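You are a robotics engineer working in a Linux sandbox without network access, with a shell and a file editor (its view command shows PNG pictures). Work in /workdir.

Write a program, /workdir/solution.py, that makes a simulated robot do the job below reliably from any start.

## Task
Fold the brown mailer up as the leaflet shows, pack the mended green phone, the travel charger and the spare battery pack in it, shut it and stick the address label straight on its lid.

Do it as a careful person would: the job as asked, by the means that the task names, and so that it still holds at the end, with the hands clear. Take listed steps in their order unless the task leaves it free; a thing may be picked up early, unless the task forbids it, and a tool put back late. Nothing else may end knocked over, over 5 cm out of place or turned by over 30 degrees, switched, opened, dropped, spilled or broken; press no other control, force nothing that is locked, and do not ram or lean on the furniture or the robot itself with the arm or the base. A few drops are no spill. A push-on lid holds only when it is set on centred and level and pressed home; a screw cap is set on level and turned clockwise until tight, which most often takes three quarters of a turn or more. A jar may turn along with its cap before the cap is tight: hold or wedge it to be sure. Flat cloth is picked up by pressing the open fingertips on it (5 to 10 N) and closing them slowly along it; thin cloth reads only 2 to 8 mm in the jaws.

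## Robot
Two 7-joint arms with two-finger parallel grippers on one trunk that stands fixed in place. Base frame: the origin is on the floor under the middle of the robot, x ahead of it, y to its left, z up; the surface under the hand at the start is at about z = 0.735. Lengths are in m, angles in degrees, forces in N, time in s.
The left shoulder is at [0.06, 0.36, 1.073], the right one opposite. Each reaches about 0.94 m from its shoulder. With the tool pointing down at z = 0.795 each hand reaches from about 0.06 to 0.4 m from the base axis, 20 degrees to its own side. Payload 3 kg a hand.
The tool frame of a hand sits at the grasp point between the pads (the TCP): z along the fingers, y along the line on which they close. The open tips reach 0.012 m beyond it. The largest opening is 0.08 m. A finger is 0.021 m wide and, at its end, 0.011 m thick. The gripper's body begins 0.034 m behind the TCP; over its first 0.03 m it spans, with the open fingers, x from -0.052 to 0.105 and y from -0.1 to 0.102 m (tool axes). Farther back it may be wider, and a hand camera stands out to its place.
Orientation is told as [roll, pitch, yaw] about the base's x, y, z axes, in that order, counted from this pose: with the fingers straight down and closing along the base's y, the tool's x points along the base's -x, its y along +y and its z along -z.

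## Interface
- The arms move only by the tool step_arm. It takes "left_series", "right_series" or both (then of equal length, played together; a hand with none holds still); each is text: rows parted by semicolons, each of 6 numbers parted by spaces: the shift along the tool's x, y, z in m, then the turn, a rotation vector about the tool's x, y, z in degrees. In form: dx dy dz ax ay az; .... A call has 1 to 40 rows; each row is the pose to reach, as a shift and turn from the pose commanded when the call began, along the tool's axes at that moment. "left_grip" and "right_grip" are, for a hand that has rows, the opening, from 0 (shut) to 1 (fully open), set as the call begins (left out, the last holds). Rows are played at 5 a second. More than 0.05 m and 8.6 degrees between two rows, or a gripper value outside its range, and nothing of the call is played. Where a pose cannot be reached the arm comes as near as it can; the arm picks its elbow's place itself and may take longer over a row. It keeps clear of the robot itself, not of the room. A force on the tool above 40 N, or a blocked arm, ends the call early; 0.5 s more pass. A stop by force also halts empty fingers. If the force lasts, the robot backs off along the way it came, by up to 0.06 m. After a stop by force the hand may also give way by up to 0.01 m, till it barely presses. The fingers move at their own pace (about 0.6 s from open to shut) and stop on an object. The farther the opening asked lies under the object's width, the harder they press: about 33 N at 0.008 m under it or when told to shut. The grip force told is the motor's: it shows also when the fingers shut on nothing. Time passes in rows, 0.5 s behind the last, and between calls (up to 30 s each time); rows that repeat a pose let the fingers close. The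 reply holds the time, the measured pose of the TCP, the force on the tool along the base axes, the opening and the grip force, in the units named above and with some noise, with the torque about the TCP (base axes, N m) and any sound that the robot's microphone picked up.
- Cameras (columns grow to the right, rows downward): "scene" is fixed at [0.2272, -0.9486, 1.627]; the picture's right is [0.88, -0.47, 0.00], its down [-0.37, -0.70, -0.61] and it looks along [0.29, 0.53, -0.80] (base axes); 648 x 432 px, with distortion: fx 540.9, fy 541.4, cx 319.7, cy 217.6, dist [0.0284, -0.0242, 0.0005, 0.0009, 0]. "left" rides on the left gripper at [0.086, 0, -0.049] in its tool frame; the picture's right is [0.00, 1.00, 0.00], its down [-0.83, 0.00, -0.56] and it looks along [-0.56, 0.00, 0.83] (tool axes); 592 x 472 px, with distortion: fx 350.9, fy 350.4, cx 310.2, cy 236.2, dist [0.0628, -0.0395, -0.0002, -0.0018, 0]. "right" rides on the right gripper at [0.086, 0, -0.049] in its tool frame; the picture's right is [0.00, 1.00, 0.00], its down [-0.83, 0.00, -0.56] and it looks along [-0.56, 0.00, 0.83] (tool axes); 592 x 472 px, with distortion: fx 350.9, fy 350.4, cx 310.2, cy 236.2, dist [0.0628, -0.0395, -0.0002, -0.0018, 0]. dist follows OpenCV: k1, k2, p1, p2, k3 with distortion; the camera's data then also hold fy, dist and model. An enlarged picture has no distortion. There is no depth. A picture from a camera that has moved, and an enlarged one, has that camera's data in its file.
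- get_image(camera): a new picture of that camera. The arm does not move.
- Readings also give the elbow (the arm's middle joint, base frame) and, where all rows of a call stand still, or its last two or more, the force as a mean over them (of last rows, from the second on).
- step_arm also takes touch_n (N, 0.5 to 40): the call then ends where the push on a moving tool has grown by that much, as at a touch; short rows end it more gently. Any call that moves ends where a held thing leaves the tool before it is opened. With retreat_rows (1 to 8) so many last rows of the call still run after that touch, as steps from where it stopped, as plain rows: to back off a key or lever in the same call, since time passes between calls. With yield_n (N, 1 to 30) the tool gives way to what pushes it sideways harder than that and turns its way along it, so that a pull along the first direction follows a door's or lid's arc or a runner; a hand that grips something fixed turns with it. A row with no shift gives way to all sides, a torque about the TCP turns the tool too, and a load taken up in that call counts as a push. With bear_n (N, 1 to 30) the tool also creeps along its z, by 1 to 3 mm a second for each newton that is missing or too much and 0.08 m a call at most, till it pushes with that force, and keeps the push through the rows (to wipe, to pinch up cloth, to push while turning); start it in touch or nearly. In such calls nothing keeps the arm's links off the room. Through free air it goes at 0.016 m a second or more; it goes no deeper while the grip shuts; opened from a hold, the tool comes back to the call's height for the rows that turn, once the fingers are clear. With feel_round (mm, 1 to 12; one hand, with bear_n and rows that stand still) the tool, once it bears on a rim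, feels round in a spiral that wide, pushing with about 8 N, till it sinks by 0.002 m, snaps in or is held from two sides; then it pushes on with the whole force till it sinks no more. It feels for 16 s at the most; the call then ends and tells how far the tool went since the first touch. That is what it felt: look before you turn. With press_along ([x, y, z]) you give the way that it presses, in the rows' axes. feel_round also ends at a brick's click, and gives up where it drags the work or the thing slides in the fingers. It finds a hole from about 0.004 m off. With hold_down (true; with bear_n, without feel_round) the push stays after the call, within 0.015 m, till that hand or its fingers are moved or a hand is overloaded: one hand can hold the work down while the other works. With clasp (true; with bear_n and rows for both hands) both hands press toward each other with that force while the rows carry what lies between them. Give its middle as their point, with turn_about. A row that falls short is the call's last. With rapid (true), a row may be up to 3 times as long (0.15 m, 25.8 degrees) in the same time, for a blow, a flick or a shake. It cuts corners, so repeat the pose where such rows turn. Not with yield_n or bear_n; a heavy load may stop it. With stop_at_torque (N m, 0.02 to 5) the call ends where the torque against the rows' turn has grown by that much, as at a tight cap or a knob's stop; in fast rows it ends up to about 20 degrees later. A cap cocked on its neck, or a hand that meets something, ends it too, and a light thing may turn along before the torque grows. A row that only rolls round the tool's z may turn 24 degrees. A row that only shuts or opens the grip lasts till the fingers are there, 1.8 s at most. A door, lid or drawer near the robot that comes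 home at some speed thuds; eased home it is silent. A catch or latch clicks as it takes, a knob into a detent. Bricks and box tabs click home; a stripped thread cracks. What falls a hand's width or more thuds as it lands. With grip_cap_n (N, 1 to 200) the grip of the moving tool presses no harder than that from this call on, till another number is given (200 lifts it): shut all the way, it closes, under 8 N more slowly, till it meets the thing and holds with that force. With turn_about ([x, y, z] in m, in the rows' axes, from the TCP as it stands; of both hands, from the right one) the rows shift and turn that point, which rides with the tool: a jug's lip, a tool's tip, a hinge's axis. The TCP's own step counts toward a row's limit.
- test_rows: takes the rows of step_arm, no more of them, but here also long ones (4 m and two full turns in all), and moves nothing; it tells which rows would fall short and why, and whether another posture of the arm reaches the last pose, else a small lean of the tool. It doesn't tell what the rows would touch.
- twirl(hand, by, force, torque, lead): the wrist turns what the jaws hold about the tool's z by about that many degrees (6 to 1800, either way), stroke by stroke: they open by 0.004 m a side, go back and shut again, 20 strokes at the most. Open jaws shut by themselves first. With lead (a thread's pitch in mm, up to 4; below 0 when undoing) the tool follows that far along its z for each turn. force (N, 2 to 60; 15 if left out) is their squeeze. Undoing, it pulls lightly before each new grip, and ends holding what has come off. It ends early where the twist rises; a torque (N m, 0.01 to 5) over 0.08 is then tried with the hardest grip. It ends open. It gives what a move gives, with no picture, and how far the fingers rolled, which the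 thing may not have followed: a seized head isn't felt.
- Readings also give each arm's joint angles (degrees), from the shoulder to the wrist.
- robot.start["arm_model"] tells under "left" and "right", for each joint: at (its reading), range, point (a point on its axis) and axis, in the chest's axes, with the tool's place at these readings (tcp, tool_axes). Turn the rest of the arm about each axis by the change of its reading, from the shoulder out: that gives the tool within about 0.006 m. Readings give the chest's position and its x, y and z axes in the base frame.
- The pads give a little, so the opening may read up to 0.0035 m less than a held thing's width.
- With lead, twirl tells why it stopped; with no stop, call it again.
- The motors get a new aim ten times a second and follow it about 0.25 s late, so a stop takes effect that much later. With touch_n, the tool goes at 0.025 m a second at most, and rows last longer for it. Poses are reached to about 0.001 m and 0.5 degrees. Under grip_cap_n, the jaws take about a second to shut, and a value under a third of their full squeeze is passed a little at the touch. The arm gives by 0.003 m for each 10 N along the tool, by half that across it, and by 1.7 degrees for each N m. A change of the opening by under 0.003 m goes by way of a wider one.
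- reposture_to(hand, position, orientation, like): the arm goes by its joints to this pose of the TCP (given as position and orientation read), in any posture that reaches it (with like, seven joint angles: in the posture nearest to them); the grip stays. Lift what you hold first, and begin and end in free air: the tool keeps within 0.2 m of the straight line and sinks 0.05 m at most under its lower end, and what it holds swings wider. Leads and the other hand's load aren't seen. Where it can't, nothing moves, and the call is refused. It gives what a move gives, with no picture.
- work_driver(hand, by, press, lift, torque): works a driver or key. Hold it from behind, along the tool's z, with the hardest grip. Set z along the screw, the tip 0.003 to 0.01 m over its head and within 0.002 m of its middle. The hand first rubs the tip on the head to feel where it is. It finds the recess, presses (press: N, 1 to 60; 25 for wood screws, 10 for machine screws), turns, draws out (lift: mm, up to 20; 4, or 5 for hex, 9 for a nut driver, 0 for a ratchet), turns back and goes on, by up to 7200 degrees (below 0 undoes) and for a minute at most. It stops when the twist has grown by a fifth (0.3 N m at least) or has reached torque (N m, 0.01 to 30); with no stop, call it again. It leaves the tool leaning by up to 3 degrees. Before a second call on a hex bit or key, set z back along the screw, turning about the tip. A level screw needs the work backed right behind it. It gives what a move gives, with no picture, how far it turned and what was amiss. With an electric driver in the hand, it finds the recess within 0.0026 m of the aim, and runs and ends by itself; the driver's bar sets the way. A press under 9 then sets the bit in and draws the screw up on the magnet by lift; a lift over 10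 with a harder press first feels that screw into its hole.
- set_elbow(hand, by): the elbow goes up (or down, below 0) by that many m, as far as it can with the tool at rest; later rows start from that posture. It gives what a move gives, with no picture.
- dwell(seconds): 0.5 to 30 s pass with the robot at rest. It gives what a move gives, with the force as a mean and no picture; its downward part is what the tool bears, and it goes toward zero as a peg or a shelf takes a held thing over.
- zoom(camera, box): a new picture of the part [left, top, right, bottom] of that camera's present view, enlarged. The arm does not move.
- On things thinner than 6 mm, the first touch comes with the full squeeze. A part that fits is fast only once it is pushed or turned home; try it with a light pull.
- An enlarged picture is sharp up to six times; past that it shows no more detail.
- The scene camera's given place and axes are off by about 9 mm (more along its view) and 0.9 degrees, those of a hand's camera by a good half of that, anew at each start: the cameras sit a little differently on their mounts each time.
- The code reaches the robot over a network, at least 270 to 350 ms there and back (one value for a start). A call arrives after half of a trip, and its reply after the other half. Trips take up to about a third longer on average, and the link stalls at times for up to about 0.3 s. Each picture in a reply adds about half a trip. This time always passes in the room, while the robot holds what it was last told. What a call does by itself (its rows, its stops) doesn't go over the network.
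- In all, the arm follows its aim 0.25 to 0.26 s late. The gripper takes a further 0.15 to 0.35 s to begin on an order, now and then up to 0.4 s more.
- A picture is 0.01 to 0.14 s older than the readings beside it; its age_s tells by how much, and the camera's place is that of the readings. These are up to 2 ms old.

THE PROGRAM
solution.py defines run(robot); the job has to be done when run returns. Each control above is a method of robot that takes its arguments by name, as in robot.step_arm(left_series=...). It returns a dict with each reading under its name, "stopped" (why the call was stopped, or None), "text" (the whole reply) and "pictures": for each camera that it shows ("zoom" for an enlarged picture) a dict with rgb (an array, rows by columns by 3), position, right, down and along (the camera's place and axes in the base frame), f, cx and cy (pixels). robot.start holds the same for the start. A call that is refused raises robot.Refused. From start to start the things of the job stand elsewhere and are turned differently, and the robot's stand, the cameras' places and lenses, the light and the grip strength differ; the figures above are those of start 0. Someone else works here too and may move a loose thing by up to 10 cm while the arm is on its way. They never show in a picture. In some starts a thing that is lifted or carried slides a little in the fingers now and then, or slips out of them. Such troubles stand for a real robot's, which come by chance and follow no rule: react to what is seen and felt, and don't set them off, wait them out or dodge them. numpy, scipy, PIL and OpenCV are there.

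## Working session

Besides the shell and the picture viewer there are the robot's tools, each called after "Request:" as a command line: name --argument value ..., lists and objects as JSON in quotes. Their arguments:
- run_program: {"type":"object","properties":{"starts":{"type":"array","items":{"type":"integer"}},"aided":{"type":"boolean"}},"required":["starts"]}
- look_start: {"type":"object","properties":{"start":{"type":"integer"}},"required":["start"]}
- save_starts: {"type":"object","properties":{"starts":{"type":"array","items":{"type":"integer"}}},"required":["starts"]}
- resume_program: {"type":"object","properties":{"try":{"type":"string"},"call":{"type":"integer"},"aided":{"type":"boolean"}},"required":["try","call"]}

Start 0 reads:
time: 0.0
left_position: [0.4801, -0.0705, 1.0057]
left_orientation: [0.0, 0.0, 0.0]
left_force: [-0.7, -0.2, 1.0]
left_torque: [0.0, -0.04, 0.0]
left_gripper_width: 0.0796
left_gripper_force: 0.0
left_joint angles: [41.4, 12.8, 4.5, 111.8, -1.2, 55.4, 46.5]
left_elbow: [0.1708, 0.256, 1.3646]
right_position: [0.1924, -0.7584, 1.0445]
right_orientation: [0.0, 0.0, 0.0]
right_force: [-0.3, 0.6, 0.0]
right_torque: [0.05, -0.04, -0.02]
right_gripper_width: 0.0799
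right_gripper_force: 0.1
right_joint angles: [-50.9, -21.6, -20.0, 144.2, -8.7, 56.6, -64.7]
right_elbow: [0.0083, -0.3458, 1.3986]
chest position: [0.0001, 0.0001, 1.073]
chest axes: [[1.0, 0.0, 0.0], [0.0, 1.0, 0.0], [0.0, 0.0, 1.0]]
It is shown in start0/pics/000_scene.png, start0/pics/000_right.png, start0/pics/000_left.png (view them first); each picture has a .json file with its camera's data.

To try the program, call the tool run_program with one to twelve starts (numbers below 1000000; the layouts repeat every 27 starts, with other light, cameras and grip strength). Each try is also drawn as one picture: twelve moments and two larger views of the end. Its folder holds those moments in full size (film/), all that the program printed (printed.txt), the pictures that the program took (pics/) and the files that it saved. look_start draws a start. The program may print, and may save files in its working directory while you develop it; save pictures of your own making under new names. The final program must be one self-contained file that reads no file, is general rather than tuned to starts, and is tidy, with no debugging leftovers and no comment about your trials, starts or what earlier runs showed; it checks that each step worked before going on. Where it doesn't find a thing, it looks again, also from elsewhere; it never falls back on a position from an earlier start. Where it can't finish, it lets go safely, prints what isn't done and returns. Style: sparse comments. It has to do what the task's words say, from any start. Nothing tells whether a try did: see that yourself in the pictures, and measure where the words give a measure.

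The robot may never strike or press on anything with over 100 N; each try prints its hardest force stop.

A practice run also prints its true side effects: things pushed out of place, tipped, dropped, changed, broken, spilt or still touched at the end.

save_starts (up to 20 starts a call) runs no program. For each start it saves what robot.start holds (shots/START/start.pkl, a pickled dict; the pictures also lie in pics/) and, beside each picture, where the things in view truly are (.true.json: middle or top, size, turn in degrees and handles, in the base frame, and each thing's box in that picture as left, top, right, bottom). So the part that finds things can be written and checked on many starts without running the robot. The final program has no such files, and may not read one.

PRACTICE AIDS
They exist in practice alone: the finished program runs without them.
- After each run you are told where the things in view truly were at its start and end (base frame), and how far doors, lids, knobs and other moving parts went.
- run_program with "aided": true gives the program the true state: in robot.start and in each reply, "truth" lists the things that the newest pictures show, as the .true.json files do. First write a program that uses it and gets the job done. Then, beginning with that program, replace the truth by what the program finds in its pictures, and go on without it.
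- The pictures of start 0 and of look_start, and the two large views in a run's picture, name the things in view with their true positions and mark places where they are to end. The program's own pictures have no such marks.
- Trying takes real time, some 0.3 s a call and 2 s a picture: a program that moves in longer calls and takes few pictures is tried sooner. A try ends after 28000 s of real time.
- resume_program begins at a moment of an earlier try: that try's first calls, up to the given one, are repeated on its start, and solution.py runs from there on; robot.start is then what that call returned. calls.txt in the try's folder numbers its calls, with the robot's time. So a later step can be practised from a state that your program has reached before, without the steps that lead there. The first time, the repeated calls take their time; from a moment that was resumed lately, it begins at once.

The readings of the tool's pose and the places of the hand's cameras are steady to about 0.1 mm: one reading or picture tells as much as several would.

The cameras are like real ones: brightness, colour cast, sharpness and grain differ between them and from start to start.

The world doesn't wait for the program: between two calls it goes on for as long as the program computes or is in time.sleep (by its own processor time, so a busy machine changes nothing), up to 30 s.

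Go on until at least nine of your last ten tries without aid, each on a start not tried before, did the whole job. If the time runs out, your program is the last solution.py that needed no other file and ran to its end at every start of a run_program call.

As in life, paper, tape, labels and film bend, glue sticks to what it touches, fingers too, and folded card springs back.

```bash
cd /workdir; ls -laR . | head -60; cat start0/pics/*.json; nproc; free -g; python3 -c "import cv2, scipy, numpy; print(cv2.__version__, scipy.__version__, numpy.__version__)"
```

```text
.:
total 16
drwxr-xr-x  4 agent agent 4096 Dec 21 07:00 .
drwxr-xr-x 22 root  root  4096 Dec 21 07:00 ..
drwxr-xr-x  2 agent agent 4096 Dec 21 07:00 pics
drwxr-xr-x  3 agent agent 4096 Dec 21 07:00 start0

./pics:
total 8
drwxr-xr-x 2 agent agent 4096 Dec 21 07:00 .
drwxr-xr-x 4 agent agent 4096 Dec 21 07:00 ..

./start0:
total 12
drwxr-xr-x 3 agent agent 4096 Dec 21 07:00 .
drwxr-xr-x 4 agent agent 4096 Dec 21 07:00 ..
drwxr-xr-x 2 agent agent 4096 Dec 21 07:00 pics

./start0/pics:
total 1120
drwxr-xr-x 2 agent agent   4096 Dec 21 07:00 .
drwxr-xr-x 3 agent agent   4096 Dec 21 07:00 ..
-rw-r--r-- 1 agent agent    274 Jan  1  1970 000_left.json
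-rw-r--r-- 1 agent agent 341672 Jan  1  1970 000_left.png
-rw-r--r-- 1 agent agent    274 Jan  1  1970 000_right.json
-rw-r--r-- 1 agent agent 358061 Jan  1  1970 000_right.png
-rw-r--r-- 1 agent agent    276 Jan  1  1970 000_scene.json
-rw-r--r-- 1 agent agent 418437 Jan  1  1970 000_scene.png
{"position": [0.3943, -0.0702, 1.0546], "right": [0.0002, 1.0, 0.0006], "down": [0.827, -0.0005, 0.5622], "along": [0.5622, 0.0004, -0.827], "f": 350.9, "cx": 310.2, "cy": 236.2, "fy": 350.4, "dist": [0.0628, -0.0395, -0.0002, -0.0018, 0], "model": "radial", "age_s": 0.022}{"position": [0.107, -0.7571, 1.0937], "right": [0.0003, 1.0, 0.001], "down": [0.8271, -0.0008, 0.5621], "along": [0.5621, 0.0007, -0.8271], "f": 350.9, "cx": 310.2, "cy": 236.2, "fy": 350.4, "dist": [0.0628, -0.0395, -0.0002, -0.0018, 0], "model": "radial", "age_s": 0.022}{"position": [0.2272, -0.9486, 1.627], "right": [0.8819, -0.4714, 0.0], "down": [-0.3748, -0.7012, -0.6065], "along": [0.2859, 0.5349, -0.7951], "f": 540.9, "cx": 319.7, "cy": 217.6, "fy": 541.4, "dist": [0.0284, -0.0242, 0.0005, 0.0009, 0], "model": "radial", "age_s": 0.022}2
               total        used        free      shared  buff/cache   available
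Mem:               3           0           3           0           0           3
Swap:              0           0           0
4.12.0 1.16.1 2.3.5
```

View /workdir/start0/pics/000_scene.png

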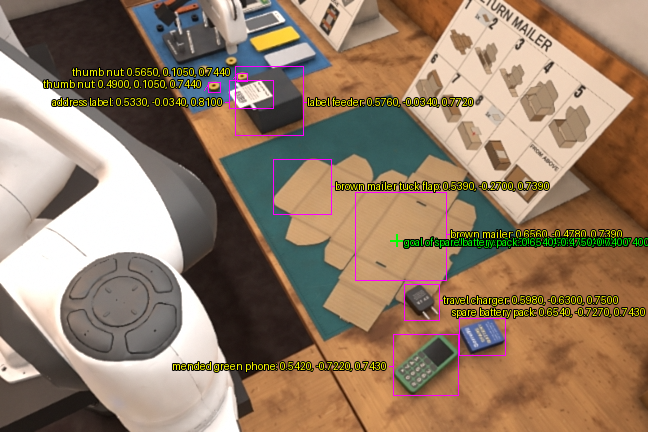

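View /workdir/start0/pics/000_right.png

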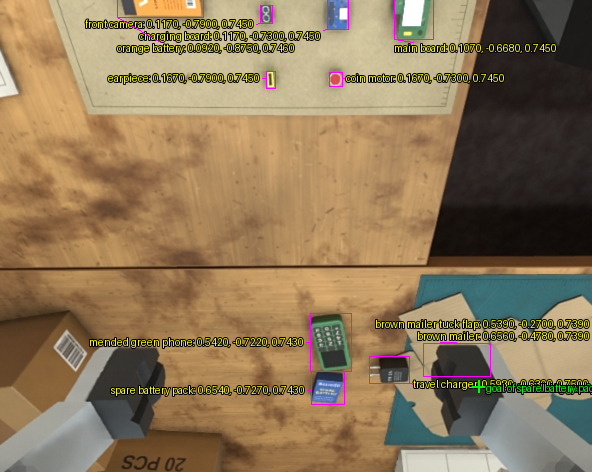

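View /workdir/start0/pics/000_left.png

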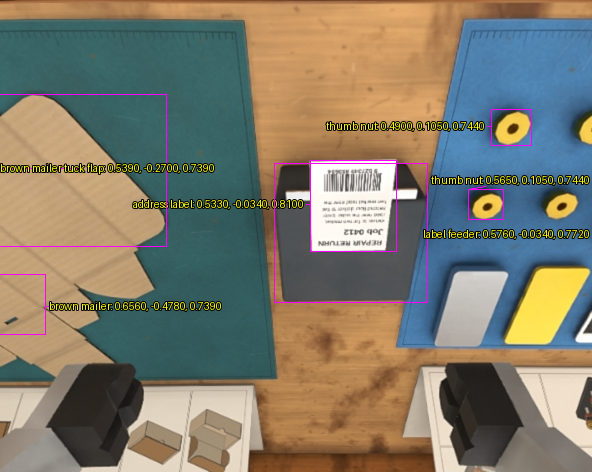

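Request:
save_starts --starts '[0,1,2,3,4,5,6,7,8,9,10,11,12,13,14,15,16,17,18,19]'

```text
shots/0: start.pkl, pics/000_scene.true.json, pics/000_right.true.json, pics/000_left.true.json
shots/1: start.pkl, pics/000_scene.true.json, pics/000_right.true.json, pics/000_left.true.json
shots/2: start.pkl, pics/000_scene.true.json, pics/000_right.true.json, pics/000_left.true.json
shots/3: start.pkl, pics/000_scene.true.json, pics/000_right.true.json, pics/000_left.true.json
shots/4: start.pkl, pics/000_scene.true.json, pics/000_right.true.json, pics/000_left.true.json
shots/5: start.pkl, pics/000_scene.true.json, pics/000_right.true.json, pics/000_left.true.json
shots/6: start.pkl, pics/000_scene.true.json, pics/000_right.true.json, pics/000_left.true.json
shots/7: start.pkl, pics/000_scene.true.json, pics/000_right.true.json, pics/000_left.true.json
shots/8: start.pkl, pics/000_scene.true.json, pics/000_right.true.json, pics/000_left.true.json
shots/9: start.pkl, pics/000_scene.true.json, pics/000_right.true.json, pics/000_left.true.json
shots/10: start.pkl, pics/000_scene.true.json, pics/000_right.true.json, pics/000_left.true.json
shots/11: start.pkl, pics/000_scene.true.json, pics/000_right.true.json, pics/000_left.true.json
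shots/12: start.pkl, pics/000_scene.true.json, pics/000_right.true.json, pics/000_left.true.json
shots/13: start.pkl, pics/000_scene.true.json, pics/000_right.true.json, pics/000_left.true.json
shots/14: start.pkl, pics/000_scene.true.json, pics/000_right.true.json, pics/000_left.true.json
shots/15: start.pkl, pics/000_scene.true.json, pics/000_right.true.json, pics/000_left.true.json
shots/16: start.pkl, pics/000_scene.true.json, pics/000_right.true.json, pics/000_left.true.json
shots/17: start.pkl, pics/000_scene.true.json, pics/000_right.true.json, pics/000_left.true.json
shots/18: start.pkl, pics/000_scene.true.json, pics/000_right.true.json, pics/000_left.true.json
shots/19: start.pkl, pics/000_scene.true.json, pics/000_right.true.json, pics/000_left.true.json
```

```bash
cd /workdir; cat > solution.py <<'E'
import numpy as np
def run(robot):
    print({k:v for k,v in robot.start.items() if k not in('pictures',)})
    print(dir(robot))
    for box in ([400,0,648,230],[440,0,560,100],[500,60,630,160],[410,60,530,180],[460,110,590,220],[250,130,500,340],[220,60,310,140],[380,270,520,400]):
        r=robot.zoom(camera='scene',box=box)
    print(r['text'])
E
```

```text
(no output)
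```

Request:
run_program --starts '[0]' --aided true

```text
start 0: the program ran to its end; ended at 4 s after 8 calls; force stops 0; side effects: none; picture: runs/002_start0/film.png
truly, at the start (base frame, m): brown mailer middle [0.656, -0.478, 0.739], turned 29.0 degrees; mended green phone middle [0.542, -0.722, 0.743], turned -79.0 degrees; brown mailer inside top [0.654, -0.475, 0.74], turned 29.0 degrees; travel charger middle [0.598, -0.63, 0.75], turned -175.0 degrees; spare battery pack middle [0.654, -0.727, 0.743], turned 80.0 degrees; address label middle [0.533, -0.034, 0.81], turned -89.0 degrees; label feeder middle [0.576, -0.034, 0.772], turned -89.0 degrees; coin motor middle [0.167, -0.73, 0.745], turned -180.0 degrees; earpiece middle [0.167, -0.79, 0.745], turned -180.0 degrees; front camera middle [0.117, -0.79, 0.745], turned -180.0 degrees; charging board middle [0.117, -0.73, 0.745], turned -180.0 degrees; thumb nut middle [0.49, 0.105, 0.744], turned 90.0 degrees; main board middle [0.107, -0.668, 0.745], turned 180.0 degrees; thumb nut middle [0.565, 0.105, 0.744], turned 90.0 degrees; orange battery middle [0.092, -0.875, 0.746], turned -180.0 degrees; brown mailer tuck flap middle [0.539, -0.27, 0.739], turned to 0.0 degrees (shut 90.0, open 0.0)
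truly, at the end (base frame, m): brown mailer middle [0.656, -0.478, 0.739], turned 29.0 degrees; mended green phone middle [0.542, -0.722, 0.743], turned -79.0 degrees; brown mailer inside top [0.654, -0.475, 0.74], turned 29.0 degrees; travel charger middle [0.598, -0.63, 0.75], turned -175.0 degrees; spare battery pack middle [0.654, -0.727, 0.743], turned 80.0 degrees; address label middle [0.533, -0.034, 0.81], turned -89.0 degrees; label feeder middle [0.576, -0.034, 0.772], turned -89.0 degrees; coin motor middle [0.167, -0.73, 0.745], turned -180.0 degrees; earpiece middle [0.167, -0.79, 0.745], turned -180.0 degrees; front camera middle [0.117, -0.79, 0.745], turned -180.0 degrees; charging board middle [0.117, -0.73, 0.745], turned -180.0 degrees; thumb nut middle [0.49, 0.105, 0.744], turned 90.0 degrees; main board middle [0.107, -0.668, 0.745], turned 180.0 degrees; thumb nut middle [0.565, 0.105, 0.744], turned 90.0 degrees; orange battery middle [0.092, -0.875, 0.746], turned -180.0 degrees; brown mailer tuck flap middle [0.539, -0.27, 0.739], turned to 0.0 degrees (shut 90.0, open 0.0)
truly, parts that move: brown mailer tuck flap turns from 90 (shut) to 0 (open) degrees: 0 at the start, 0 to 0 on the way, 0 at the end
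oot_top_z': [0.744, 0.747]}, {'name': 'thumb nut', 'centre': [0.565, 0.105, 0.744], 'size': [0.028, 0.028, 0.014], 'yaw': 90.0, 'tilt': 0, 'foot_top_z': [0.737, 0.751]}, {'name': 'orange battery', 'centre': [0.092, -0.875, 0.746], 'size': [0.054, 0.064, 0.004], 'yaw': -180.0, 'tilt': 0, 'foot_top_z': [0.744, 0.748]}, {'name': 'brown mailer tuck flap', 'centre': [0.539, -0.27, 0.739], 'handles': [[0.529, -0.253, 0.738]], 'moves': 'turns', 'axis': [0.87, 0.49, 0.0], 'pivot': [0.552, -0.293, 0.739], 'now': 0.0, 'shut_open': [90.0, 0.0]}], 'arm_model': {'left': {'at': [41.44, 12.85, 4.5, 111.79, -1.21, 55.4, 46.52], 'range': [[-164.0, 164.0], [-99.0, 99.0], [-164.0, 164.0], [6.0, 174.0], [-164.0, 164.0], [-33.0, 179.0], [-209.0, 119.0]], 'point': [[0.06, 0.36, 0.0], [0.06, 0.36, 0.0], [0.1127, 0.3135, 0.3081], [0.1685, 0.2556, 0.2898], [0.4195, -0.0066, 0.1397], [0.4195, -0.0066, 0.1397], [0.48, -0.0705, 0.0327]], 'axis': [[0.0, 0.0, -1.0], [0.6619, 0.7496, 0.0], [-0.1667, 0.1472, -0.975], [0.7172, 0.6966, -0.0174], [-0.5664, 0.5973, 0.5678], [0.7257, 0.6881, 0.0], [0.0, 0.0, 1.0]], 'slides': [False, False, False, False, False, False, False], 'tcp': [0.48, -0.0704, -0.0673], 'tool_axes': [[-1.0, 0.0, 0.0], [0.0, 1.0, 0.0], [0.0, 0.0, -1.0]]}, 'right': {'at': [-50.85, -21.63, -19.98, 144.2, -8.67, 56.58, -64.72], 'range': [[-164.0, 164.0], [-99.0, 99.0], [-164.0, 164.0], [6.0, 174.0], [-164.0, 164.0], [-33.0, 179.0], [-209.0, 119.0]], 'point': [[0.06, -0.36, 0.0], [0.06, -0.36, 0.0], [-0.0135, -0.2697, 0.2937], [0.0101, -0.3434, 0.3223], [0.1549, -0.679, 0.1787], [0.1549, -0.679, 0.1787], [0.1924, -0.7585, 0.0716]], 'axis': [[0.0, 0.0, 1.0], [0.7755, 0.6313, 0.0], [-0.2327, 0.2859, 0.9296], [0.9294, 0.347, 0.126], [0.3563, -0.7544, -0.5513], [0.9042, 0.427, 0.0002], [-0.0002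, 0.0007, -1.0]], 'slides': [False, False, False, False, False, False, False], 'tcp': [0.1924, -0.7584, -0.0284], 'tool_axes': [[-1.0, 0.0, 0.0002], [0.0, 1.0, 0.0007], [-0.0002, 0.0007, -1.0]]}}}
['Refused', '__class__', '__delattr__', '__dict__', '__dir__', '__doc__', '__eq__', '__firstlineno__', '__format__', '__ge__', '__getattr__', '__getattribute__', '__getstate__', '__gt__', '__hash__', '__init__', '__init_subclass__', '__le__', '__lt__', '__module__', '__ne__', '__new__', '__reduce__', '__reduce_ex__', '__repr__', '__setattr__', '__sizeof__', '__static_attributes__', '__str__', '__subclasshook__', '__weakref__', '_answer', '_n', 'start']
3.37 times; it has an f, cx and cy of its own
```

```bash
cd /workdir; ls -R runs | head -50; cat runs/002_start0/calls.txt; cat shots/0/pics/000_scene.true.json; echo; cat shots/0/pics/000_left.true.json; head -c 3000 runs/002_start0/printed.txt
```

```text
runs:
002_start0

runs/002_start0:
calls.txt
film
film.png
pics
printed.txt
solution.py

runs/002_start0/film:
00_0s.png
01_0s.png
02_0s.png
03_0s.png
04_0s.png
05_0s.png
06_4s.png
07_4s.png
08_4s.png
09_4s.png
10_4s.png
11_4s.png

runs/002_start0/pics:
000_left.json
000_left.png
000_right.json
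000_right.png
000_scene.json
000_scene.png
001_zoom.json
001_zoom.png
002_zoom.json
002_zoom.png
003_zoom.json
003_zoom.png
004_zoom.json
004_zoom.png
005_zoom.json
005_zoom.png
006_zoom.json
006_zoom.png
007_zoom.json
007_zoom.png
008_zoom.json
008_zoom.png
1 0.2 s zoom
2 0.7 s zoom
3 1.1 s zoom
4 1.6 s zoom
5 2.0 s zoom
6 2.4 s zoom
7 2.9 s zoom
8 3.3 s zoom
{"time_s": 0.0, "things": [{"name": "brown mailer", "centre": [0.656, -0.478, 0.739], "size": [0.186, 0.103, 0.003], "yaw": 29.0, "tilt": 0, "foot_top_z": [0.737, 0.74], "box": [355, 192, 446, 280]}, {"name": "mended green phone", "centre": [0.542, -0.722, 0.743], "size": [0.048, 0.112, 0.016], "yaw": -79.0, "tilt": 0, "foot_top_z": [0.735, 0.751], "box": [393, 334, 458, 395]}, {"name": "brown mailer inside", "top": [0.654, -0.475, 0.74], "size": [0.142, 0.076], "yaw": 29.0}, {"name": "travel charger", "centre": [0.598, -0.63, 0.75], "size": [0.036, 0.061, 0.021], "yaw": -175.0, "tilt": 0, "foot_top_z": [0.74, 0.761], "box": [404, 284, 439, 320]}, {"name": "spare battery pack", "centre": [0.654, -0.727, 0.743], "size": [0.044, 0.062, 0.017], "yaw": 80.0, "tilt": 0, "foot_top_z": [0.735, 0.752], "box": [459, 318, 505, 355]}, {"name": "address label", "centre": [0.533, -0.034, 0.81], "size": [0.062, 0.08, 0.0], "yaw": -89.0, "tilt": 0, "foot_top_z": [0.81, 0.811], "box": [229, 80, 273, 108]}, {"name": "label feeder", "centre": [0.576, -0.034, 0.772], "size": [0.12, 0.118, 0.075], "yaw": -89.0, "tilt": 0, "foot_top_z": [0.735, 0.81], "box": [235, 66, 303, 135]}, {"name": "coin motor", "centre": [0.167, -0.73, 0.745], "size": [0.012, 0.012, 0.003], "yaw": -180.0, "tilt": 0, "foot_top_z": [0.744, 0.747]}, {"name": "earpiece", "centre": [0.167, -0.79, 0.745], "size": [0.014, 0.007, 0.003], "yaw": -180.0, "tilt": 0, "foot_top_z":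 [0.744, 0.747]}, {"name": "front camera", "centre": [0.117, -0.79, 0.745], "size": [0.012, 0.009, 0.003], "yaw": -180.0, "tilt": 0, "foot_top_z": [0.744, 0.747]}, {"name": "charging board", "centre": [0.117, -0.73, 0.745], "size": [0.022, 0.017, 0.003], "yaw": -180.0, "tilt": 0, "foot_top_z": [0.744, 0.747]}, {"name": "thumb nut", "centre": [0.49, 0.105, 0.744], "size": [0.028, 0.028, 0.014], "yaw": 90.0, "tilt": 0, "foot_top_z": [0.737, 0.751], "box": [208, 82, 220, 92]}, {"name": "main board", "centre": [0.107, -0.668, 0.745], "size": [0.057, 0.03, 0.003], "yaw": 180.0, "tilt": 0, "foot_top_z": [0.744, 0.747]}, {"name": "thumb nut", "centre": [0.565, 0.105, 0.744], "size": [0.028, 0.028, 0.014], "yaw": 90.0, "tilt": 0, "foot_top_z": [0.737, 0.751], "box": [237, 73, 247, 81]}, {"name": "orange battery", "centre": [0.092, -0.875, 0.746], "size": [0.054, 0.064, 0.004], "yaw": -180.0, "tilt": 0, "foot_top_z": [0.744, 0.748]}, {"name": "brown mailer tuck flap", "centre": [0.539, -0.27, 0.739], "handles": [[0.529, -0.253, 0.738]], "moves": "turns", "axis": [0.87, 0.49, 0.0], "pivot": [0.552, -0.293, 0.739], "now": 0.0, "shut_open": [90.0, 0.0], "box": [273, 159, 331, 214]}]}
{"time_s": 0.0, "things": [{"name": "brown mailer", "centre": [0.656, -0.478, 0.739], "size": [0.186, 0.103, 0.003], "yaw": 29.0, "tilt": 0, "foot_top_z": [0.737, 0.74], "box": [-4, 274, 45, 334]}, {"name": "mended green phone", "centre": [0.542, -0.722, 0.743], "size": [0.048, 0.112, 0.016], "yaw": -79.0, "tilt": 0, "foot_top_z": [0.735, 0.751]}, {"name": "brown mailer inside", "top": [0.654, -0.475, 0.74], "size": [0.142, 0.076], "yaw": 29.0}, {"name": "travel charger", "centre": [0.598, -0.63, 0.75], "size": [0.036, 0.061, 0.021], "yaw": -175.0, "tilt": 0, "foot_top_z": [0.74, 0.761]}, {"name": "spare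 battery pack", "centre": [0.654, -0.727, 0.743], "size": [0.044, 0.062, 0.017], "yaw": 80.0, "tilt": 0, "foot_top_z": [0.735, 0.752]}, {"name": "address label", "centre": [0.533, -0.034, 0.81], "size": [0.062, 0.08, 0.0], "yaw": -89.0, "tilt": 0, "foot_top_z": [0.81, 0.811], "box": [310, 160, 396, 251]}, {"name": "label feeder", "centre": [0.576, -0.034, 0.772], "size": [0.12, 0.118, 0.075], "yaw": -89.0, "tilt": 0, "foot_top_z": [0.735, 0.81], "box": [274, 163, 427, 302]}, {"name": "coin motor", "centre": [0.167, -0.73, 0.745], "size": [0.012, 0.012, 0.003], "yaw": -180.0, "tilt": 0, "foot_top_z": [0.744, 0.747]}, {"name": "earpiece", "centre": [0.167, -0.79, 0.745], "size": [0.014, 0.007, 0.003], "yaw": -180.0, "tilt": 0, "foot_top_z": [0.744, 0.747]}, {"name": "front camera", "centre": [0.117, -0.79, 0.745], "size": [0.012, 0.009, 0.003], "yaw": -180.0, "tilt": 0, "foot_top_z": [0.744, 0.747]}, {"name": "charging board", "centre": [0.117, -0.73, 0.745], "size": [0.022, 0.017, 0.003], "yaw": -180.0, "tilt": 0, "foot_top_z": [0.744, 0.747]}, {"name": "thumb nut", "centre": [0.49, 0.105, 0.744], "size": [0.028, 0.028, 0.014], "yaw": 90.0, "tilt": 0, "foot_top_z": [0.737, 0.751], "box": [491, 109, 531, 145]}, {"name": "main board", "centre": [0.107, -0.668, 0.745], "size": [0.057, 0.03, 0.003], "yaw": 180.0, "tilt": 0, "foot_top_z": [0.744, 0.747]}, {"name": "thumb nut", "centre": [0.565, 0.105, 0.744], "size": [0.028, 0.028, 0.014], "yaw": 90.0, "tilt": 0, "foot_top_z": [0.737, 0.751], "box": [468, 189, 503, 219]}, {"name": "orange battery", "centre": [0.092, -0.875, 0.746], "size": [0.054, 0.064, 0.004], "yaw": -180.0, "tilt": 0, "foot_top_z": [0.744, 0.748]}, {"name": "brown mailer tuck flap", "centre": [0.539, -0.27, 0.739], "handles": [[0.529, -0.253, 0.738]], "moves":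 "turns", "axis": [0.87, 0.49, 0.0], "pivot": [0.552, -0.293, 0.739], "now": 0.0, "shut_open": [90.0, 0.0], "box": [-1, 94, 166, 246]}]}{'stopped': None, 'text': 'time: 0.0\nleft_position: [0.4801, -0.0705, 1.0057]\nleft_orientation: [0.0, 0.0, 0.0]\nleft_force: [-0.7, -0.2, 1.0]\nleft_torque: [0.0, -0.04, 0.0]\nleft_gripper_width: 0.0796\nleft_gripper_force: 0.0\nleft_joint angles: [41.4, 12.8, 4.5, 111.8, -1.2, 55.4, 46.5]\nleft_elbow: [0.1708, 0.256, 1.3646]\nright_position: [0.1924, -0.7584, 1.0445]\nright_orientation: [0.0, 0.0, 0.0]\nright_force: [-0.3, 0.6, 0.0]\nright_torque: [0.05, -0.04, -0.02]\nright_gripper_width: 0.0799\nright_gripper_force: 0.1\nright_joint angles: [-50.9, -21.6, -20.0, 144.2, -8.7, 56.6, -64.7]\nright_elbow: [0.0083, -0.3458, 1.3986]\nchest position: [0.0001, 0.0001, 1.073]\nchest axes: [[1.0, 0.0, 0.0], [0.0, 1.0, 0.0], [0.0, 0.0, 1.0]]', 'time': 0.0, 'left_position': [0.4801, -0.0705, 1.0057], 'left_orientation': [0.0, 0.0, 0.0], 'left_force': [-0.7, -0.2, 1.0], 'left_torque': [0.0, -0.04, 0.0], 'left_gripper_width': 0.0796, 'left_gripper_force': 0.0, 'left_joint angles': [41.4, 12.8, 4.5, 111.8, -1.2, 55.4, 46.5], 'left_elbow': [0.1708, 0.256, 1.3646], 'right_position': [0.1924, -0.7584, 1.0445], 'right_orientation': [0.0, 0.0, 0.0], 'right_force': [-0.3, 0.6, 0.0], 'right_torque': [0.05, -0.04, -0.02], 'right_gripper_width': 0.0799, 'right_gripper_force': 0.1, 'right_joint angles': [-50.9, -21.6, -20.0, 144.2, -8.7, 56.6, -64.7], 'right_elbow': [0.0083, -0.3458, 1.3986], 'chest position': [0.0001, 0.0001, 1.073], 'chest axes': [[1.0, 0.0, 0.0], [0.0, 1.0, 0.0], [0.0, 0.0, 1.0]], 'truth': [{'name': 'brown mailer', 'centre': [0.656, -0.478, 0.739], 'size': [0.186, 0.103, 0.003], 'yaw': 29.0, 'tilt': 0, 'foot_top_z': [0.737, 0.74]}, {'name':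 'mended green phone', 'centre': [0.542, -0.722, 0.743], 'size': [0.048, 0.112, 0.016], 'yaw': -79.0, 'tilt': 0, 'foot_top_z': [0.735, 0.751]}, {'name': 'brown mailer inside', 'top': [0.654, -0.475, 0.74], 'size': [0.142, 0.076], 'yaw': 29.0}, {'name': 'travel charger', 'centre': [0.598, -0.63, 0.75], 'size': [0.036, 0.061, 0.021], 'yaw': -175.0, 'tilt': 0, 'foot_top_z': [0.74, 0.761]}, {'name': 'spare battery pack', 'centre': [0.654, -0.727, 0.743], 'size': [0.044, 0.062, 0.017], 'yaw': 80.0, 'tilt': 0, 'foot_top_z': [0.735, 0.752]}, {'name': 'address label', 'centre': [0.533, -0.034, 0.81], 'size': [0.062, 0.08, 0.0], 'yaw': -89.0, 'tilt': 0, 'foot_top_z': [0.81, 0.811]}, {'name': 'label feeder', 'centre': [0.576, -0.034, 0.772], 'size': [0.12, 0.118, 0.075], 'yaw': -89.0, 'tilt': 0, 'foot_top_z': [0.735, 0.81]}, {'name': 'coin motor', 'centre': [0.167, -0.73, 0.745], 'size': [0.012, 0.012, 0.003], 'yaw': -180.0, 'tilt': 0, 'foot_top_z': [0.744, 0.747]}, {'name': 'earpiece', 'centre': [0.167, -0.79, 0.745], 'size': [0.014, 0.007, 0.003], 'yaw': -180.0, 'tilt': 0, 'foot_top_z': [0.744, 0.747]}, {'name': 'front camera', 'centre': [0.117, -0.79, 0.745], 'size': [0.012, 0.009, 0.003], 'yaw': -180.0, 'tilt': 0, 'foot_top_z': [0.744, 0.747]}, {'name': 'charging board', 'centre': [0.117, -0.73, 0.745], 'size': [0.02
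```

View /workdir/runs/002_start0/pics/001_zoom.png

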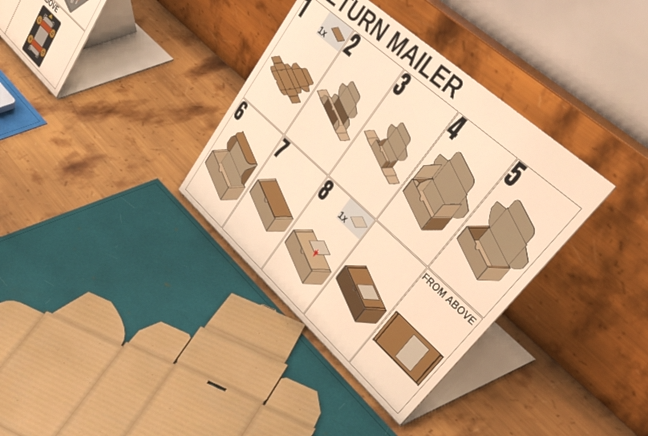

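View /workdir/runs/002_start0/pics/006_zoom.png

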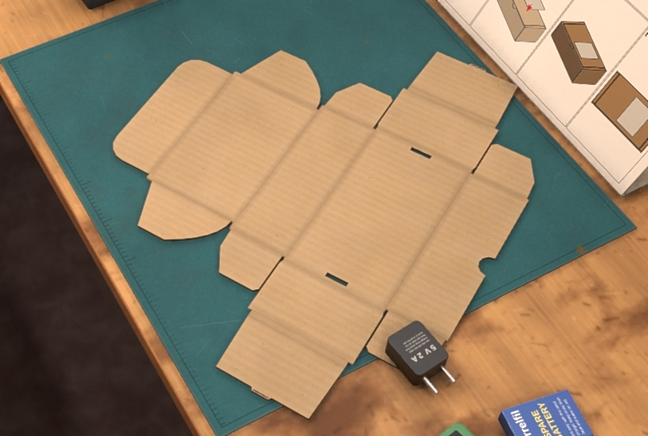

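View /workdir/runs/002_start0/film.png

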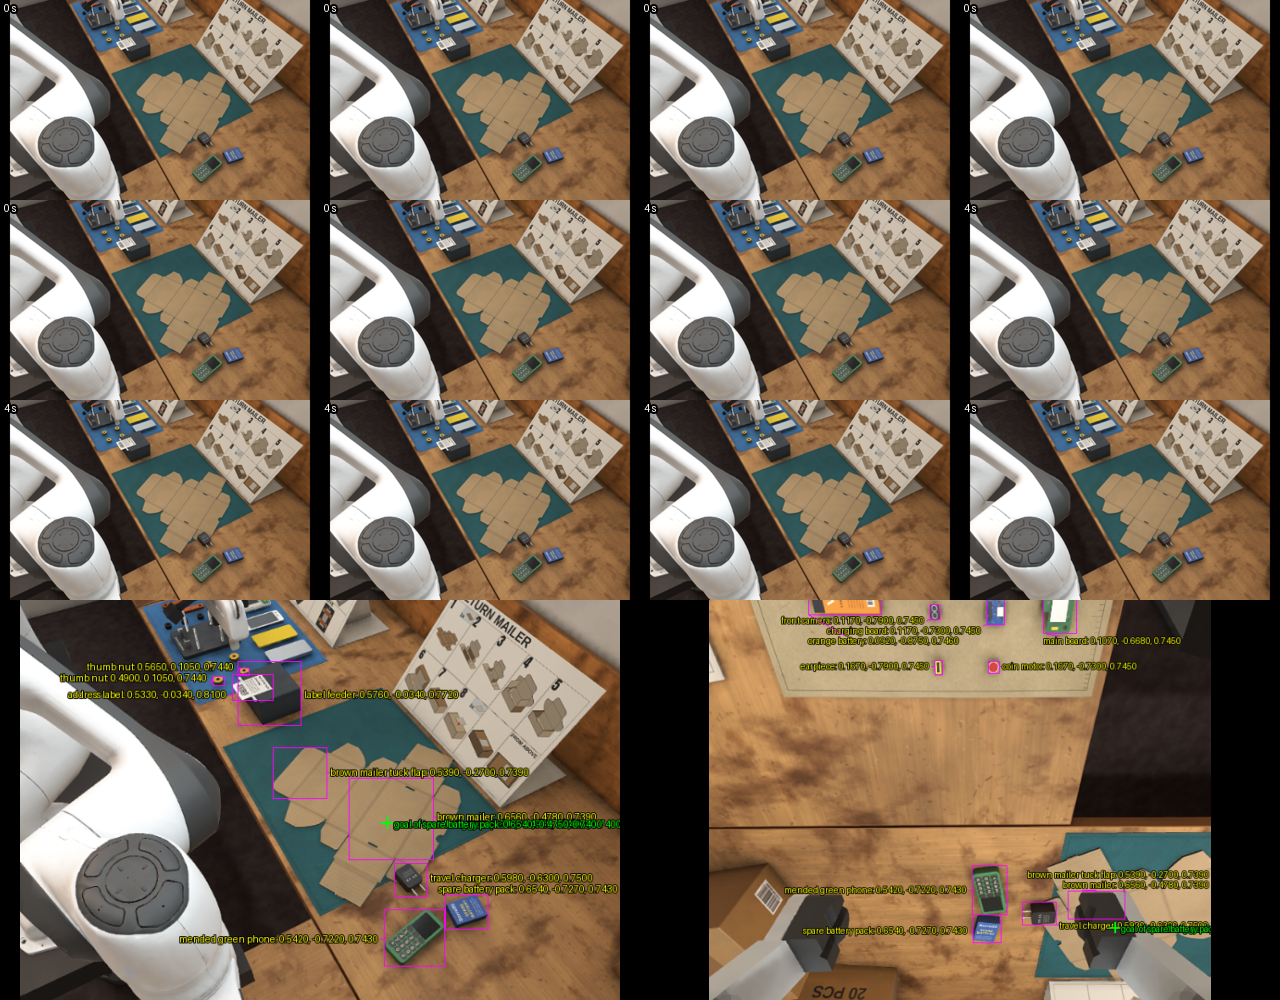

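```bash
cd /workdir; mkdir -p tmp; cat > tmp/sheet.py <<'E'
import pickle,cv2,numpy as np,json
ims=[]
for s in range(20):
    d=pickle.load(open(f'shots/{s}/start.pkl','rb'))
    im=d['pictures']['scene']['rgb'][:,:,::-1].copy()
    cv2.putText(im,str(s),(5,30),0,1,(0,0,255),2)
    ims.append(im)
    t=json.load(open(f'shots/{s}/pics/000_scene.true.json'))['things']
    print(s,d['left_position'],d['right_position'],d['chest position'],np.round(d['pictures']['scene']['position'],2))
    for x in t:
        if x['name'] in('brown mailer','mended green phone','travel charger','spare battery pack','address label','label feeder'):
            print('    ',x['name'],x['centre'],x['size'],x['yaw'],x['tilt'],x['foot_top_z'])
for k in range(4):
    sub=ims[k*6:k*6+6]
    while len(sub)<6: sub.append(ims[0]*0)
    cv2.imwrite(f'tmp/sheet{k}.png',np.vstack([np.hstack(sub[i*2:i*2+2]) for i in range(3)]))
E
python3 tmp/sheet.py
```

```text
0 [0.4801, -0.0705, 1.0057] [0.1924, -0.7584, 1.0445] [0.0001, 0.0001, 1.073] [ 0.23 -0.95  1.63]
     brown mailer [0.656, -0.478, 0.739] [0.186, 0.103, 0.003] 29.0 0 [0.737, 0.74]
     mended green phone [0.542, -0.722, 0.743] [0.048, 0.112, 0.016] -79.0 0 [0.735, 0.751]
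     travel charger [0.598, -0.63, 0.75] [0.036, 0.061, 0.021] -175.0 0 [0.74, 0.761]
     spare battery pack [0.654, -0.727, 0.743] [0.044, 0.062, 0.017] 80.0 0 [0.735, 0.752]
     address label [0.533, -0.034, 0.81] [0.062, 0.08, 0.0] -89.0 0 [0.81, 0.811]
     label feeder [0.576, -0.034, 0.772] [0.12, 0.118, 0.075] -89.0 0 [0.735, 0.81]
1 [0.4793, -0.0749, 1.0236] [0.3768, -0.4544, 1.0805] [-0.0001, -0.0, 1.073] [ 0.12 -1.02  1.42]
     brown mailer [0.5, -0.385, 0.738] [0.186, 0.103, 0.003] 130.0 0 [0.737, 0.74]
     mended green phone [0.437, -0.705, 0.743] [0.048, 0.112, 0.016] 26.0 0 [0.735, 0.751]
     travel charger [0.576, -0.642, 0.745] [0.036, 0.061, 0.021] -149.0 0 [0.735, 0.756]
     spare battery pack [0.824, -0.61, 0.743] [0.044, 0.062, 0.017] 66.0 0 [0.735, 0.752]
     address label [0.523, 0.015, 0.81] [0.062, 0.08, 0.0] -90.0 0 [0.81, 0.811]
     label feeder [0.566, 0.015, 0.772] [0.12, 0.118, 0.075] -90.0 0 [0.735, 0.81]
2 [0.5402, -0.0963, 0.9964] [0.3034, -0.4697, 1.0557] [0.0, 0.0, 1.0729] [ 0.26 -0.86  1.61]
     brown mailer [0.556, -0.543, 0.739] [0.186, 0.103, 0.003] -31.0 0 [0.737, 0.741]
     mended green phone [0.422, -0.592, 0.747] [0.048, 0.112, 0.016] -109.0 5 [0.736, 0.758]
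     travel charger [0.43, -0.713, 0.745] [0.036, 0.061, 0.021] 131.0 0 [0.735, 0.756]
     spare battery pack [0.787, -0.601, 0.746] [0.044, 0.062, 0.017] -107.0 3 [0.735, 0.756]
     address label [0.523, 0.015, 0.81] [0.062, 0.08, 0.0] -90.0 0 [0.81, 0.811]
     label feeder [0.566, 0.015, 0.772] [0.12, 0.118, 0.075] -90.0 0 [0.735, 0.81]
3 [0.6553, -0.0095, 0.9786] [0.4398, -0.4627, 1.0037] [-0.0001, 0.0002, 1.0729] [ 0.41 -1.01  1.53]
     brown mailer [0.608, -0.251, 0.738] [0.186, 0.103, 0.003] 135.0 0 [0.737, 0.74]
     mended green phone [0.678, -0.736, 0.743] [0.048, 0.112, 0.016] 92.0 0 [0.735, 0.751]
     travel charger [0.537, -0.718, 0.745] [0.036, 0.061, 0.021] -96.0 0 [0.735, 0.756]
     spare battery pack [0.502, -0.609, 0.743] [0.044, 0.062, 0.017] -108.0 0 [0.735, 0.752]
     address label [0.58, 0.013, 0.81] [0.062, 0.08, 0.0] -89.0 0 [0.81, 0.811]
     label feeder [0.623, 0.014, 0.772] [0.12, 0.118, 0.075] -89.0 0 [0.735, 0.81]
4 [0.4802, -0.0689, 1.0148] [0.4466, -0.525, 1.0403] [-0.0001, -0.0, 1.0731] [ 0.18 -1.19  1.37]
     brown mailer [0.565, -0.37, 0.738] [0.186, 0.103, 0.003] 103.0 0 [0.737, 0.74]
     mended green phone [0.402, -0.824, 0.743] [0.048, 0.112, 0.016] -69.0 0 [0.735, 0.751]
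     travel charger [0.458, -0.729, 0.745] [0.036, 0.061, 0.021] -8.0 0 [0.735, 0.756]
     spare battery pack [0.55, -0.777, 0.743] [0.044, 0.062, 0.017] 136.0 0 [0.735, 0.752]
     address label [0.473, -0.085, 0.81] [0.062, 0.08, 0.0] -90.0 0 [0.81, 0.811]
     label feeder [0.516, -0.085, 0.772] [0.12, 0.118, 0.075] -90.0 0 [0.735, 0.81]
5 [0.4837, -0.0391, 1.0196] [0.4706, -0.5144, 1.0266] [-0.0002, 0.0, 1.073] [0.11 0.08 1.59]
     brown mailer [0.591, -0.381, 0.738] [0.186, 0.103, 0.003] 88.0 0 [0.737, 0.74]
     mended green phone [0.423, -0.707, 0.743] [0.048, 0.112, 0.016] -87.0 0 [0.735, 0.751]
     travel charger [0.546, -0.668, 0.745] [0.036, 0.061, 0.021] -78.0 0 [0.735, 0.756]
     spare battery pack [0.637, -0.667, 0.743] [0.044, 0.062, 0.017] -69.0 0 [0.735, 0.752]
     address label [0.462, -0.038, 0.81] [0.062, 0.08, 0.0] -89.0 0 [0.81, 0.811]
     label feeder [0.505, -0.037, 0.772] [0.12, 0.118, 0.075] -89.0 0 [0.735, 0.81]
6 [0.5173, -0.0208, 1.0776] [0.4197, -0.5242, 1.0127] [0.0, -0.0, 1.0731] [ 0.25 -1.05  1.89]
     brown mailer [0.633, -0.465, 0.739] [0.186, 0.103, 0.003] 160.0 0 [0.737, 0.741]
     mended green phone [0.483, -0.638, 0.747] [0.048, 0.112, 0.016] -170.0 1 [0.738, 0.756]
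     travel charger [0.7, -0.617, 0.751] [0.036, 0.061, 0.021] 77.0 10 [0.735, 0.767]
     spare battery pack [0.836, -0.61, 0.743] [0.044, 0.062, 0.017] -79.0 0 [0.735, 0.752]
     address label [0.619, 0.02, 0.81] [0.062, 0.08, 0.0] -88.0 0 [0.81, 0.811]
     label feeder [0.662, 0.021, 0.772] [0.12, 0.118, 0.075] -88.0 0 [0.735, 0.81]
7 [0.602, -0.1163, 0.9722] [0.4519, -0.4967, 1.0045] [0.0001, -0.0001, 1.073] [-0.09 -1.03  1.13]
     brown mailer [0.547, -0.282, 0.738] [0.186, 0.103, 0.003] 132.0 0 [0.737, 0.74]
     mended green phone [0.558, -0.632, 0.743] [0.048, 0.112, 0.016] 1.0 0 [0.735, 0.751]
     travel charger [0.399, -0.657, 0.745] [0.036, 0.061, 0.021] 134.0 0 [0.735, 0.756]
     spare battery pack [0.644, -0.739, 0.743] [0.044, 0.062, 0.017] 92.0 0 [0.735, 0.752]
     address label [0.466, 0.021, 0.81] [0.062, 0.08, 0.0] -95.0 0 [0.81, 0.811]
     label feeder [0.509, 0.017, 0.772] [0.12, 0.118, 0.075] -95.0 0 [0.735, 0.81]
8 [0.642, -0.0271, 1.0254] [0.4684, -0.5195, 1.0532] [-0.0001, -0.0, 1.0728] [ 0.31 -1.16  1.4 ]
     brown mailer [0.47, -0.364, 0.738] [0.186, 0.103, 0.003] -102.0 0 [0.737, 0.74]
     mended green phone [0.41, -0.639, 0.743] [0.048, 0.112, 0.016] 100.0 0 [0.735, 0.751]
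     travel charger [0.517, -0.763, 0.745] [0.036, 0.061, 0.021] -76.0 0 [0.735, 0.756]
     spare battery pack [0.721, -0.733, 0.743] [0.044, 0.062, 0.017] 151.0 0 [0.735, 0.752]
     address label [0.539, -0.03, 0.81] [0.062, 0.08, 0.0] -92.0 0 [0.81, 0.811]
     label feeder [0.582, -0.031, 0.772] [0.12, 0.118, 0.075] -92.0 0 [0.735, 0.81]
9 [0.485, -0.0148, 1.0247] [0.4601, -0.4753, 1.0213] [0.0, 0.0001, 1.0729] [ 0.17 -1.    1.37]
     brown mailer [0.58, -0.36, 0.739] [0.186, 0.103, 0.003] -93.0 0 [0.737, 0.74]
     mended green phone [0.531, -0.611, 0.745] [0.048, 0.112, 0.016] 102.0 4 [0.735, 0.756]
     travel charger [0.557, -0.705, 0.745] [0.036, 0.061, 0.021] -97.0 0 [0.735, 0.756]
     spare battery pack [0.745, -0.605, 0.743] [0.044, 0.062, 0.017] 85.0 0 [0.735, 0.752]
     address label [0.573, 0.015, 0.81] [0.062, 0.08, 0.0] -90.0 0 [0.81, 0.811]
     label feeder [0.616, 0.015, 0.772] [0.12, 0.118, 0.075] -90.0 0 [0.735, 0.81]
10 [0.4768, -0.0895, 1.0521] [0.344, -0.5243, 1.0476] [-0.0001, 0.0, 1.073] [-0.11  0.16  1.48]
     brown mailer [0.437, -0.342, 0.738] [0.186, 0.103, 0.003] -99.0 0 [0.737, 0.74]
     mended green phone [0.349, -0.674, 0.743] [0.048, 0.112, 0.016] -160.0 0 [0.735, 0.751]
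     travel charger [0.482, -0.625, 0.745] [0.036, 0.061, 0.021] 124.0 0 [0.735, 0.756]
     spare battery pack [0.575, -0.665, 0.743] [0.044, 0.062, 0.017] -141.0 0 [0.735, 0.752]
     address label [0.458, 0.022, 0.81] [0.062, 0.08, 0.0] -89.0 0 [0.81, 0.811]
     label feeder [0.501, 0.023, 0.772] [0.12, 0.118, 0.075] -89.0 0 [0.735, 0.81]
11 [0.5212, -0.0219, 1.0584] [0.3996, -0.4663, 1.0764] [-0.0001, 0.0, 1.0731] [ 0.07 -1.05  1.35]
     brown mailer [0.661, -0.39, 0.738] [0.186, 0.103, 0.003] 86.0 0 [0.737, 0.74]
     mended green phone [0.539, -0.695, 0.743] [0.048, 0.112, 0.016] 30.0 0 [0.735, 0.751]
     travel charger [0.416, -0.724, 0.745] [0.036, 0.061, 0.021] -125.0 0 [0.735, 0.756]
     spare battery pack [0.649, -0.767, 0.743] [0.044, 0.062, 0.017] 9.0 0 [0.735, 0.752]
     address label [0.516, 0.013, 0.81] [0.062, 0.08, 0.0] -87.0 0 [0.81, 0.811]
     label feeder [0.559, 0.015, 0.772] [0.12, 0.118, 0.075] -87.0 0 [0.735, 0.81]
12 [0.4067, -0.0544, 1.0468] [0.4595, -0.519, 1.0128] [0.0001, -0.0, 1.0729] [ 0.3  -1.11  1.39]
     brown mailer [0.45, -0.431, 0.738] [0.186, 0.103, 0.003] 28.0 0 [0.737, 0.74]
     mended green phone [0.413, -0.694, 0.743] [0.048, 0.112, 0.016] -163.0 0 [0.735, 0.751]
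     travel charger [0.598, -0.73, 0.745] [0.036, 0.061, 0.021] 116.0 0 [0.735, 0.756]
     spare battery pack [0.702, -0.656, 0.743] [0.044, 0.062, 0.017] -77.0 0 [0.735, 0.752]
     address label [0.446, -0.033, 0.81] [0.062, 0.08, 0.0] -87.0 0 [0.81, 0.811]
     label feeder [0.489, -0.031, 0.772] [0.12, 0.118, 0.075] -87.0 0 [0.735, 0.81]
13 [0.4761, -0.094, 1.0407] [0.3806, -0.5635, 0.9727] [0.0002, 0.0001, 1.073] [ 0.5  -1.    1.47]
     brown mailer [0.616, -0.436, 0.739] [0.186, 0.103, 0.003] -90.0 0 [0.737, 0.741]
     mended green phone [0.527, -0.579, 0.747] [0.048, 0.112, 0.016] -12.0 4 [0.735, 0.759]
     travel charger [0.693, -0.676, 0.745] [0.036, 0.061, 0.021] -65.0 0 [0.735, 0.756]
     spare battery pack [0.606, -0.667, 0.746] [0.044, 0.062, 0.017] 0.0 5 [0.735, 0.757]
     address label [0.623, 0.015, 0.81] [0.062, 0.08, 0.0] -90.0 0 [0.81, 0.811]
     label feeder [0.666, 0.015, 0.772] [0.12, 0.118, 0.075] -90.0 0 [0.735, 0.81]
14 [0.4799, -0.0719, 0.988] [0.4574, -0.4917, 1.0293] [0.0, -0.0001, 1.073] [ 0.14 -0.89  1.48]
     brown mailer [0.515, -0.426, 0.739] [0.186, 0.103, 0.003] -79.0 0 [0.737, 0.74]
     mended green phone [0.511, -0.658, 0.746] [0.048, 0.112, 0.016] 7.0 3 [0.735, 0.756]
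     travel charger [0.762, -0.649, 0.745] [0.036, 0.061, 0.021] 56.0 0 [0.735, 0.756]
     spare battery pack [0.63, -0.633, 0.745] [0.044, 0.062, 0.017] -75.0 3 [0.735, 0.756]
     address label [0.555, 0.014, 0.81] [0.062, 0.08, 0.0] -87.0 0 [0.81, 0.811]
     label feeder [0.598, 0.016, 0.772] [0.12, 0.118, 0.075] -87.0 0 [0.735, 0.81]
15 [0.4756, -0.0951, 1.0493] [0.3991, -0.4147, 1.0683] [0.0, 0.0, 1.073] [ 0.24 -1.1   1.35]
     brown mailer [0.504, -0.378, 0.738] [0.186, 0.103, 0.003] -69.0 0 [0.737, 0.74]
     mended green phone [0.439, -0.641, 0.743] [0.048, 0.112, 0.016] -89.0 0 [0.735, 0.751]
     travel charger [0.737, -0.673, 0.745] [0.036, 0.061, 0.021] -80.0 0 [0.735, 0.756]
     spare battery pack [0.579, -0.725, 0.743] [0.044, 0.062, 0.017] 26.0 0 [0.735, 0.752]
     address label [0.529, -0.034, 0.81] [0.062, 0.08, 0.0] -87.0 0 [0.81, 0.811]
     label feeder [0.572, -0.032, 0.772] [0.12, 0.118, 0.075] -87.0 0 [0.735, 0.81]
16 [0.4791, -0.0756, 0.9831] [0.1923, -0.7585, 1.0465] [-0.0, -0.0002, 1.073] [ 0.28 -1.02  1.59]
     brown mailer [0.55, -0.443, 0.738] [0.186, 0.103, 0.003] -97.0 0 [0.737, 0.74]
     mended green phone [0.591, -0.783, 0.743] [0.048, 0.112, 0.016] 87.0 0 [0.735, 0.751]
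     travel charger [0.477, -0.784, 0.745] [0.036, 0.061, 0.021] -68.0 0 [0.735, 0.756]
     spare battery pack [0.609, -0.705, 0.743] [0.044, 0.062, 0.017] -65.0 0 [0.735, 0.752]
     address label [0.585, -0.028, 0.81] [0.062, 0.08, 0.0] -93.0 0 [0.81, 0.811]
     label feeder [0.628, -0.03, 0.772] [0.12, 0.118, 0.075] -93.0 0 [0.735, 0.81]
17 [0.4836, -0.0379, 0.9931] [0.4078, -0.5492, 0.985] [-0.0, 0.0001, 1.073] [0.06 0.11 1.51]
     brown mailer [0.544, -0.471, 0.739] [0.186, 0.103, 0.003] 126.0 0 [0.737, 0.74]
     mended green phone [0.463, -0.715, 0.743] [0.048, 0.112, 0.016] -80.0 0 [0.735, 0.751]
     travel charger [0.572, -0.687, 0.745] [0.036, 0.061, 0.021] -82.0 0 [0.735, 0.756]
     spare battery pack [0.726, -0.541, 0.747] [0.044, 0.062, 0.017] 23.0 3 [0.737, 0.757]
     address label [0.523, -0.035, 0.81] [0.062, 0.08, 0.0] -90.0 0 [0.81, 0.811]
     label feeder [0.566, -0.035, 0.772] [0.12, 0.118, 0.075] -90.0 0 [0.735, 0.81]
18 [0.5782, -0.0005, 0.9898] [0.1926, -0.7582, 1.0347] [0.0001, 0.0, 1.073] [0.18 0.04 1.62]
     brown mailer [0.565, -0.447, 0.739] [0.186, 0.103, 0.003] -166.0 0 [0.737, 0.741]
     mended green phone [0.563, -0.793, 0.743] [0.048, 0.112, 0.016] -168.0 0 [0.735, 0.751]
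     travel charger [0.433, -0.67, 0.745] [0.036, 0.061, 0.021] -5.0 0 [0.735, 0.756]
     spare battery pack [0.664, -0.697, 0.747] [0.044, 0.062, 0.017] 81.0 1 [0.738, 0.756]
     address label [0.533, -0.032, 0.81] [0.062, 0.08, 0.0] -90.0 0 [0.81, 0.811]
     label feeder [0.576, -0.032, 0.772] [0.12, 0.118, 0.075] -90.0 0 [0.735, 0.81]
19 [0.4825, -0.05, 0.9714] [0.3876, -0.5484, 1.0708] [0.0, 0.0, 1.073] [ 0.27 -1.08  1.49]
     brown mailer [0.616, -0.397, 0.739] [0.186, 0.103, 0.003] 175.0 0 [0.737, 0.74]
     mended green phone [0.484, -0.778, 0.743] [0.048, 0.112, 0.016] 152.0 0 [0.735, 0.751]
     travel charger [0.627, -0.685, 0.745] [0.036, 0.061, 0.021] -84.0 0 [0.735, 0.756]
     spare battery pack [0.576, -0.643, 0.748] [0.044, 0.062, 0.017] 84.0 1 [0.739, 0.757]
     address label [0.569, -0.029, 0.81] [0.062, 0.08, 0.0] -92.0 0 [0.81, 0.811]
     label feeder [0.612, -0.031, 0.772] [0.12, 0.118, 0.075] -92.0 0 [0.735, 0.81]
```

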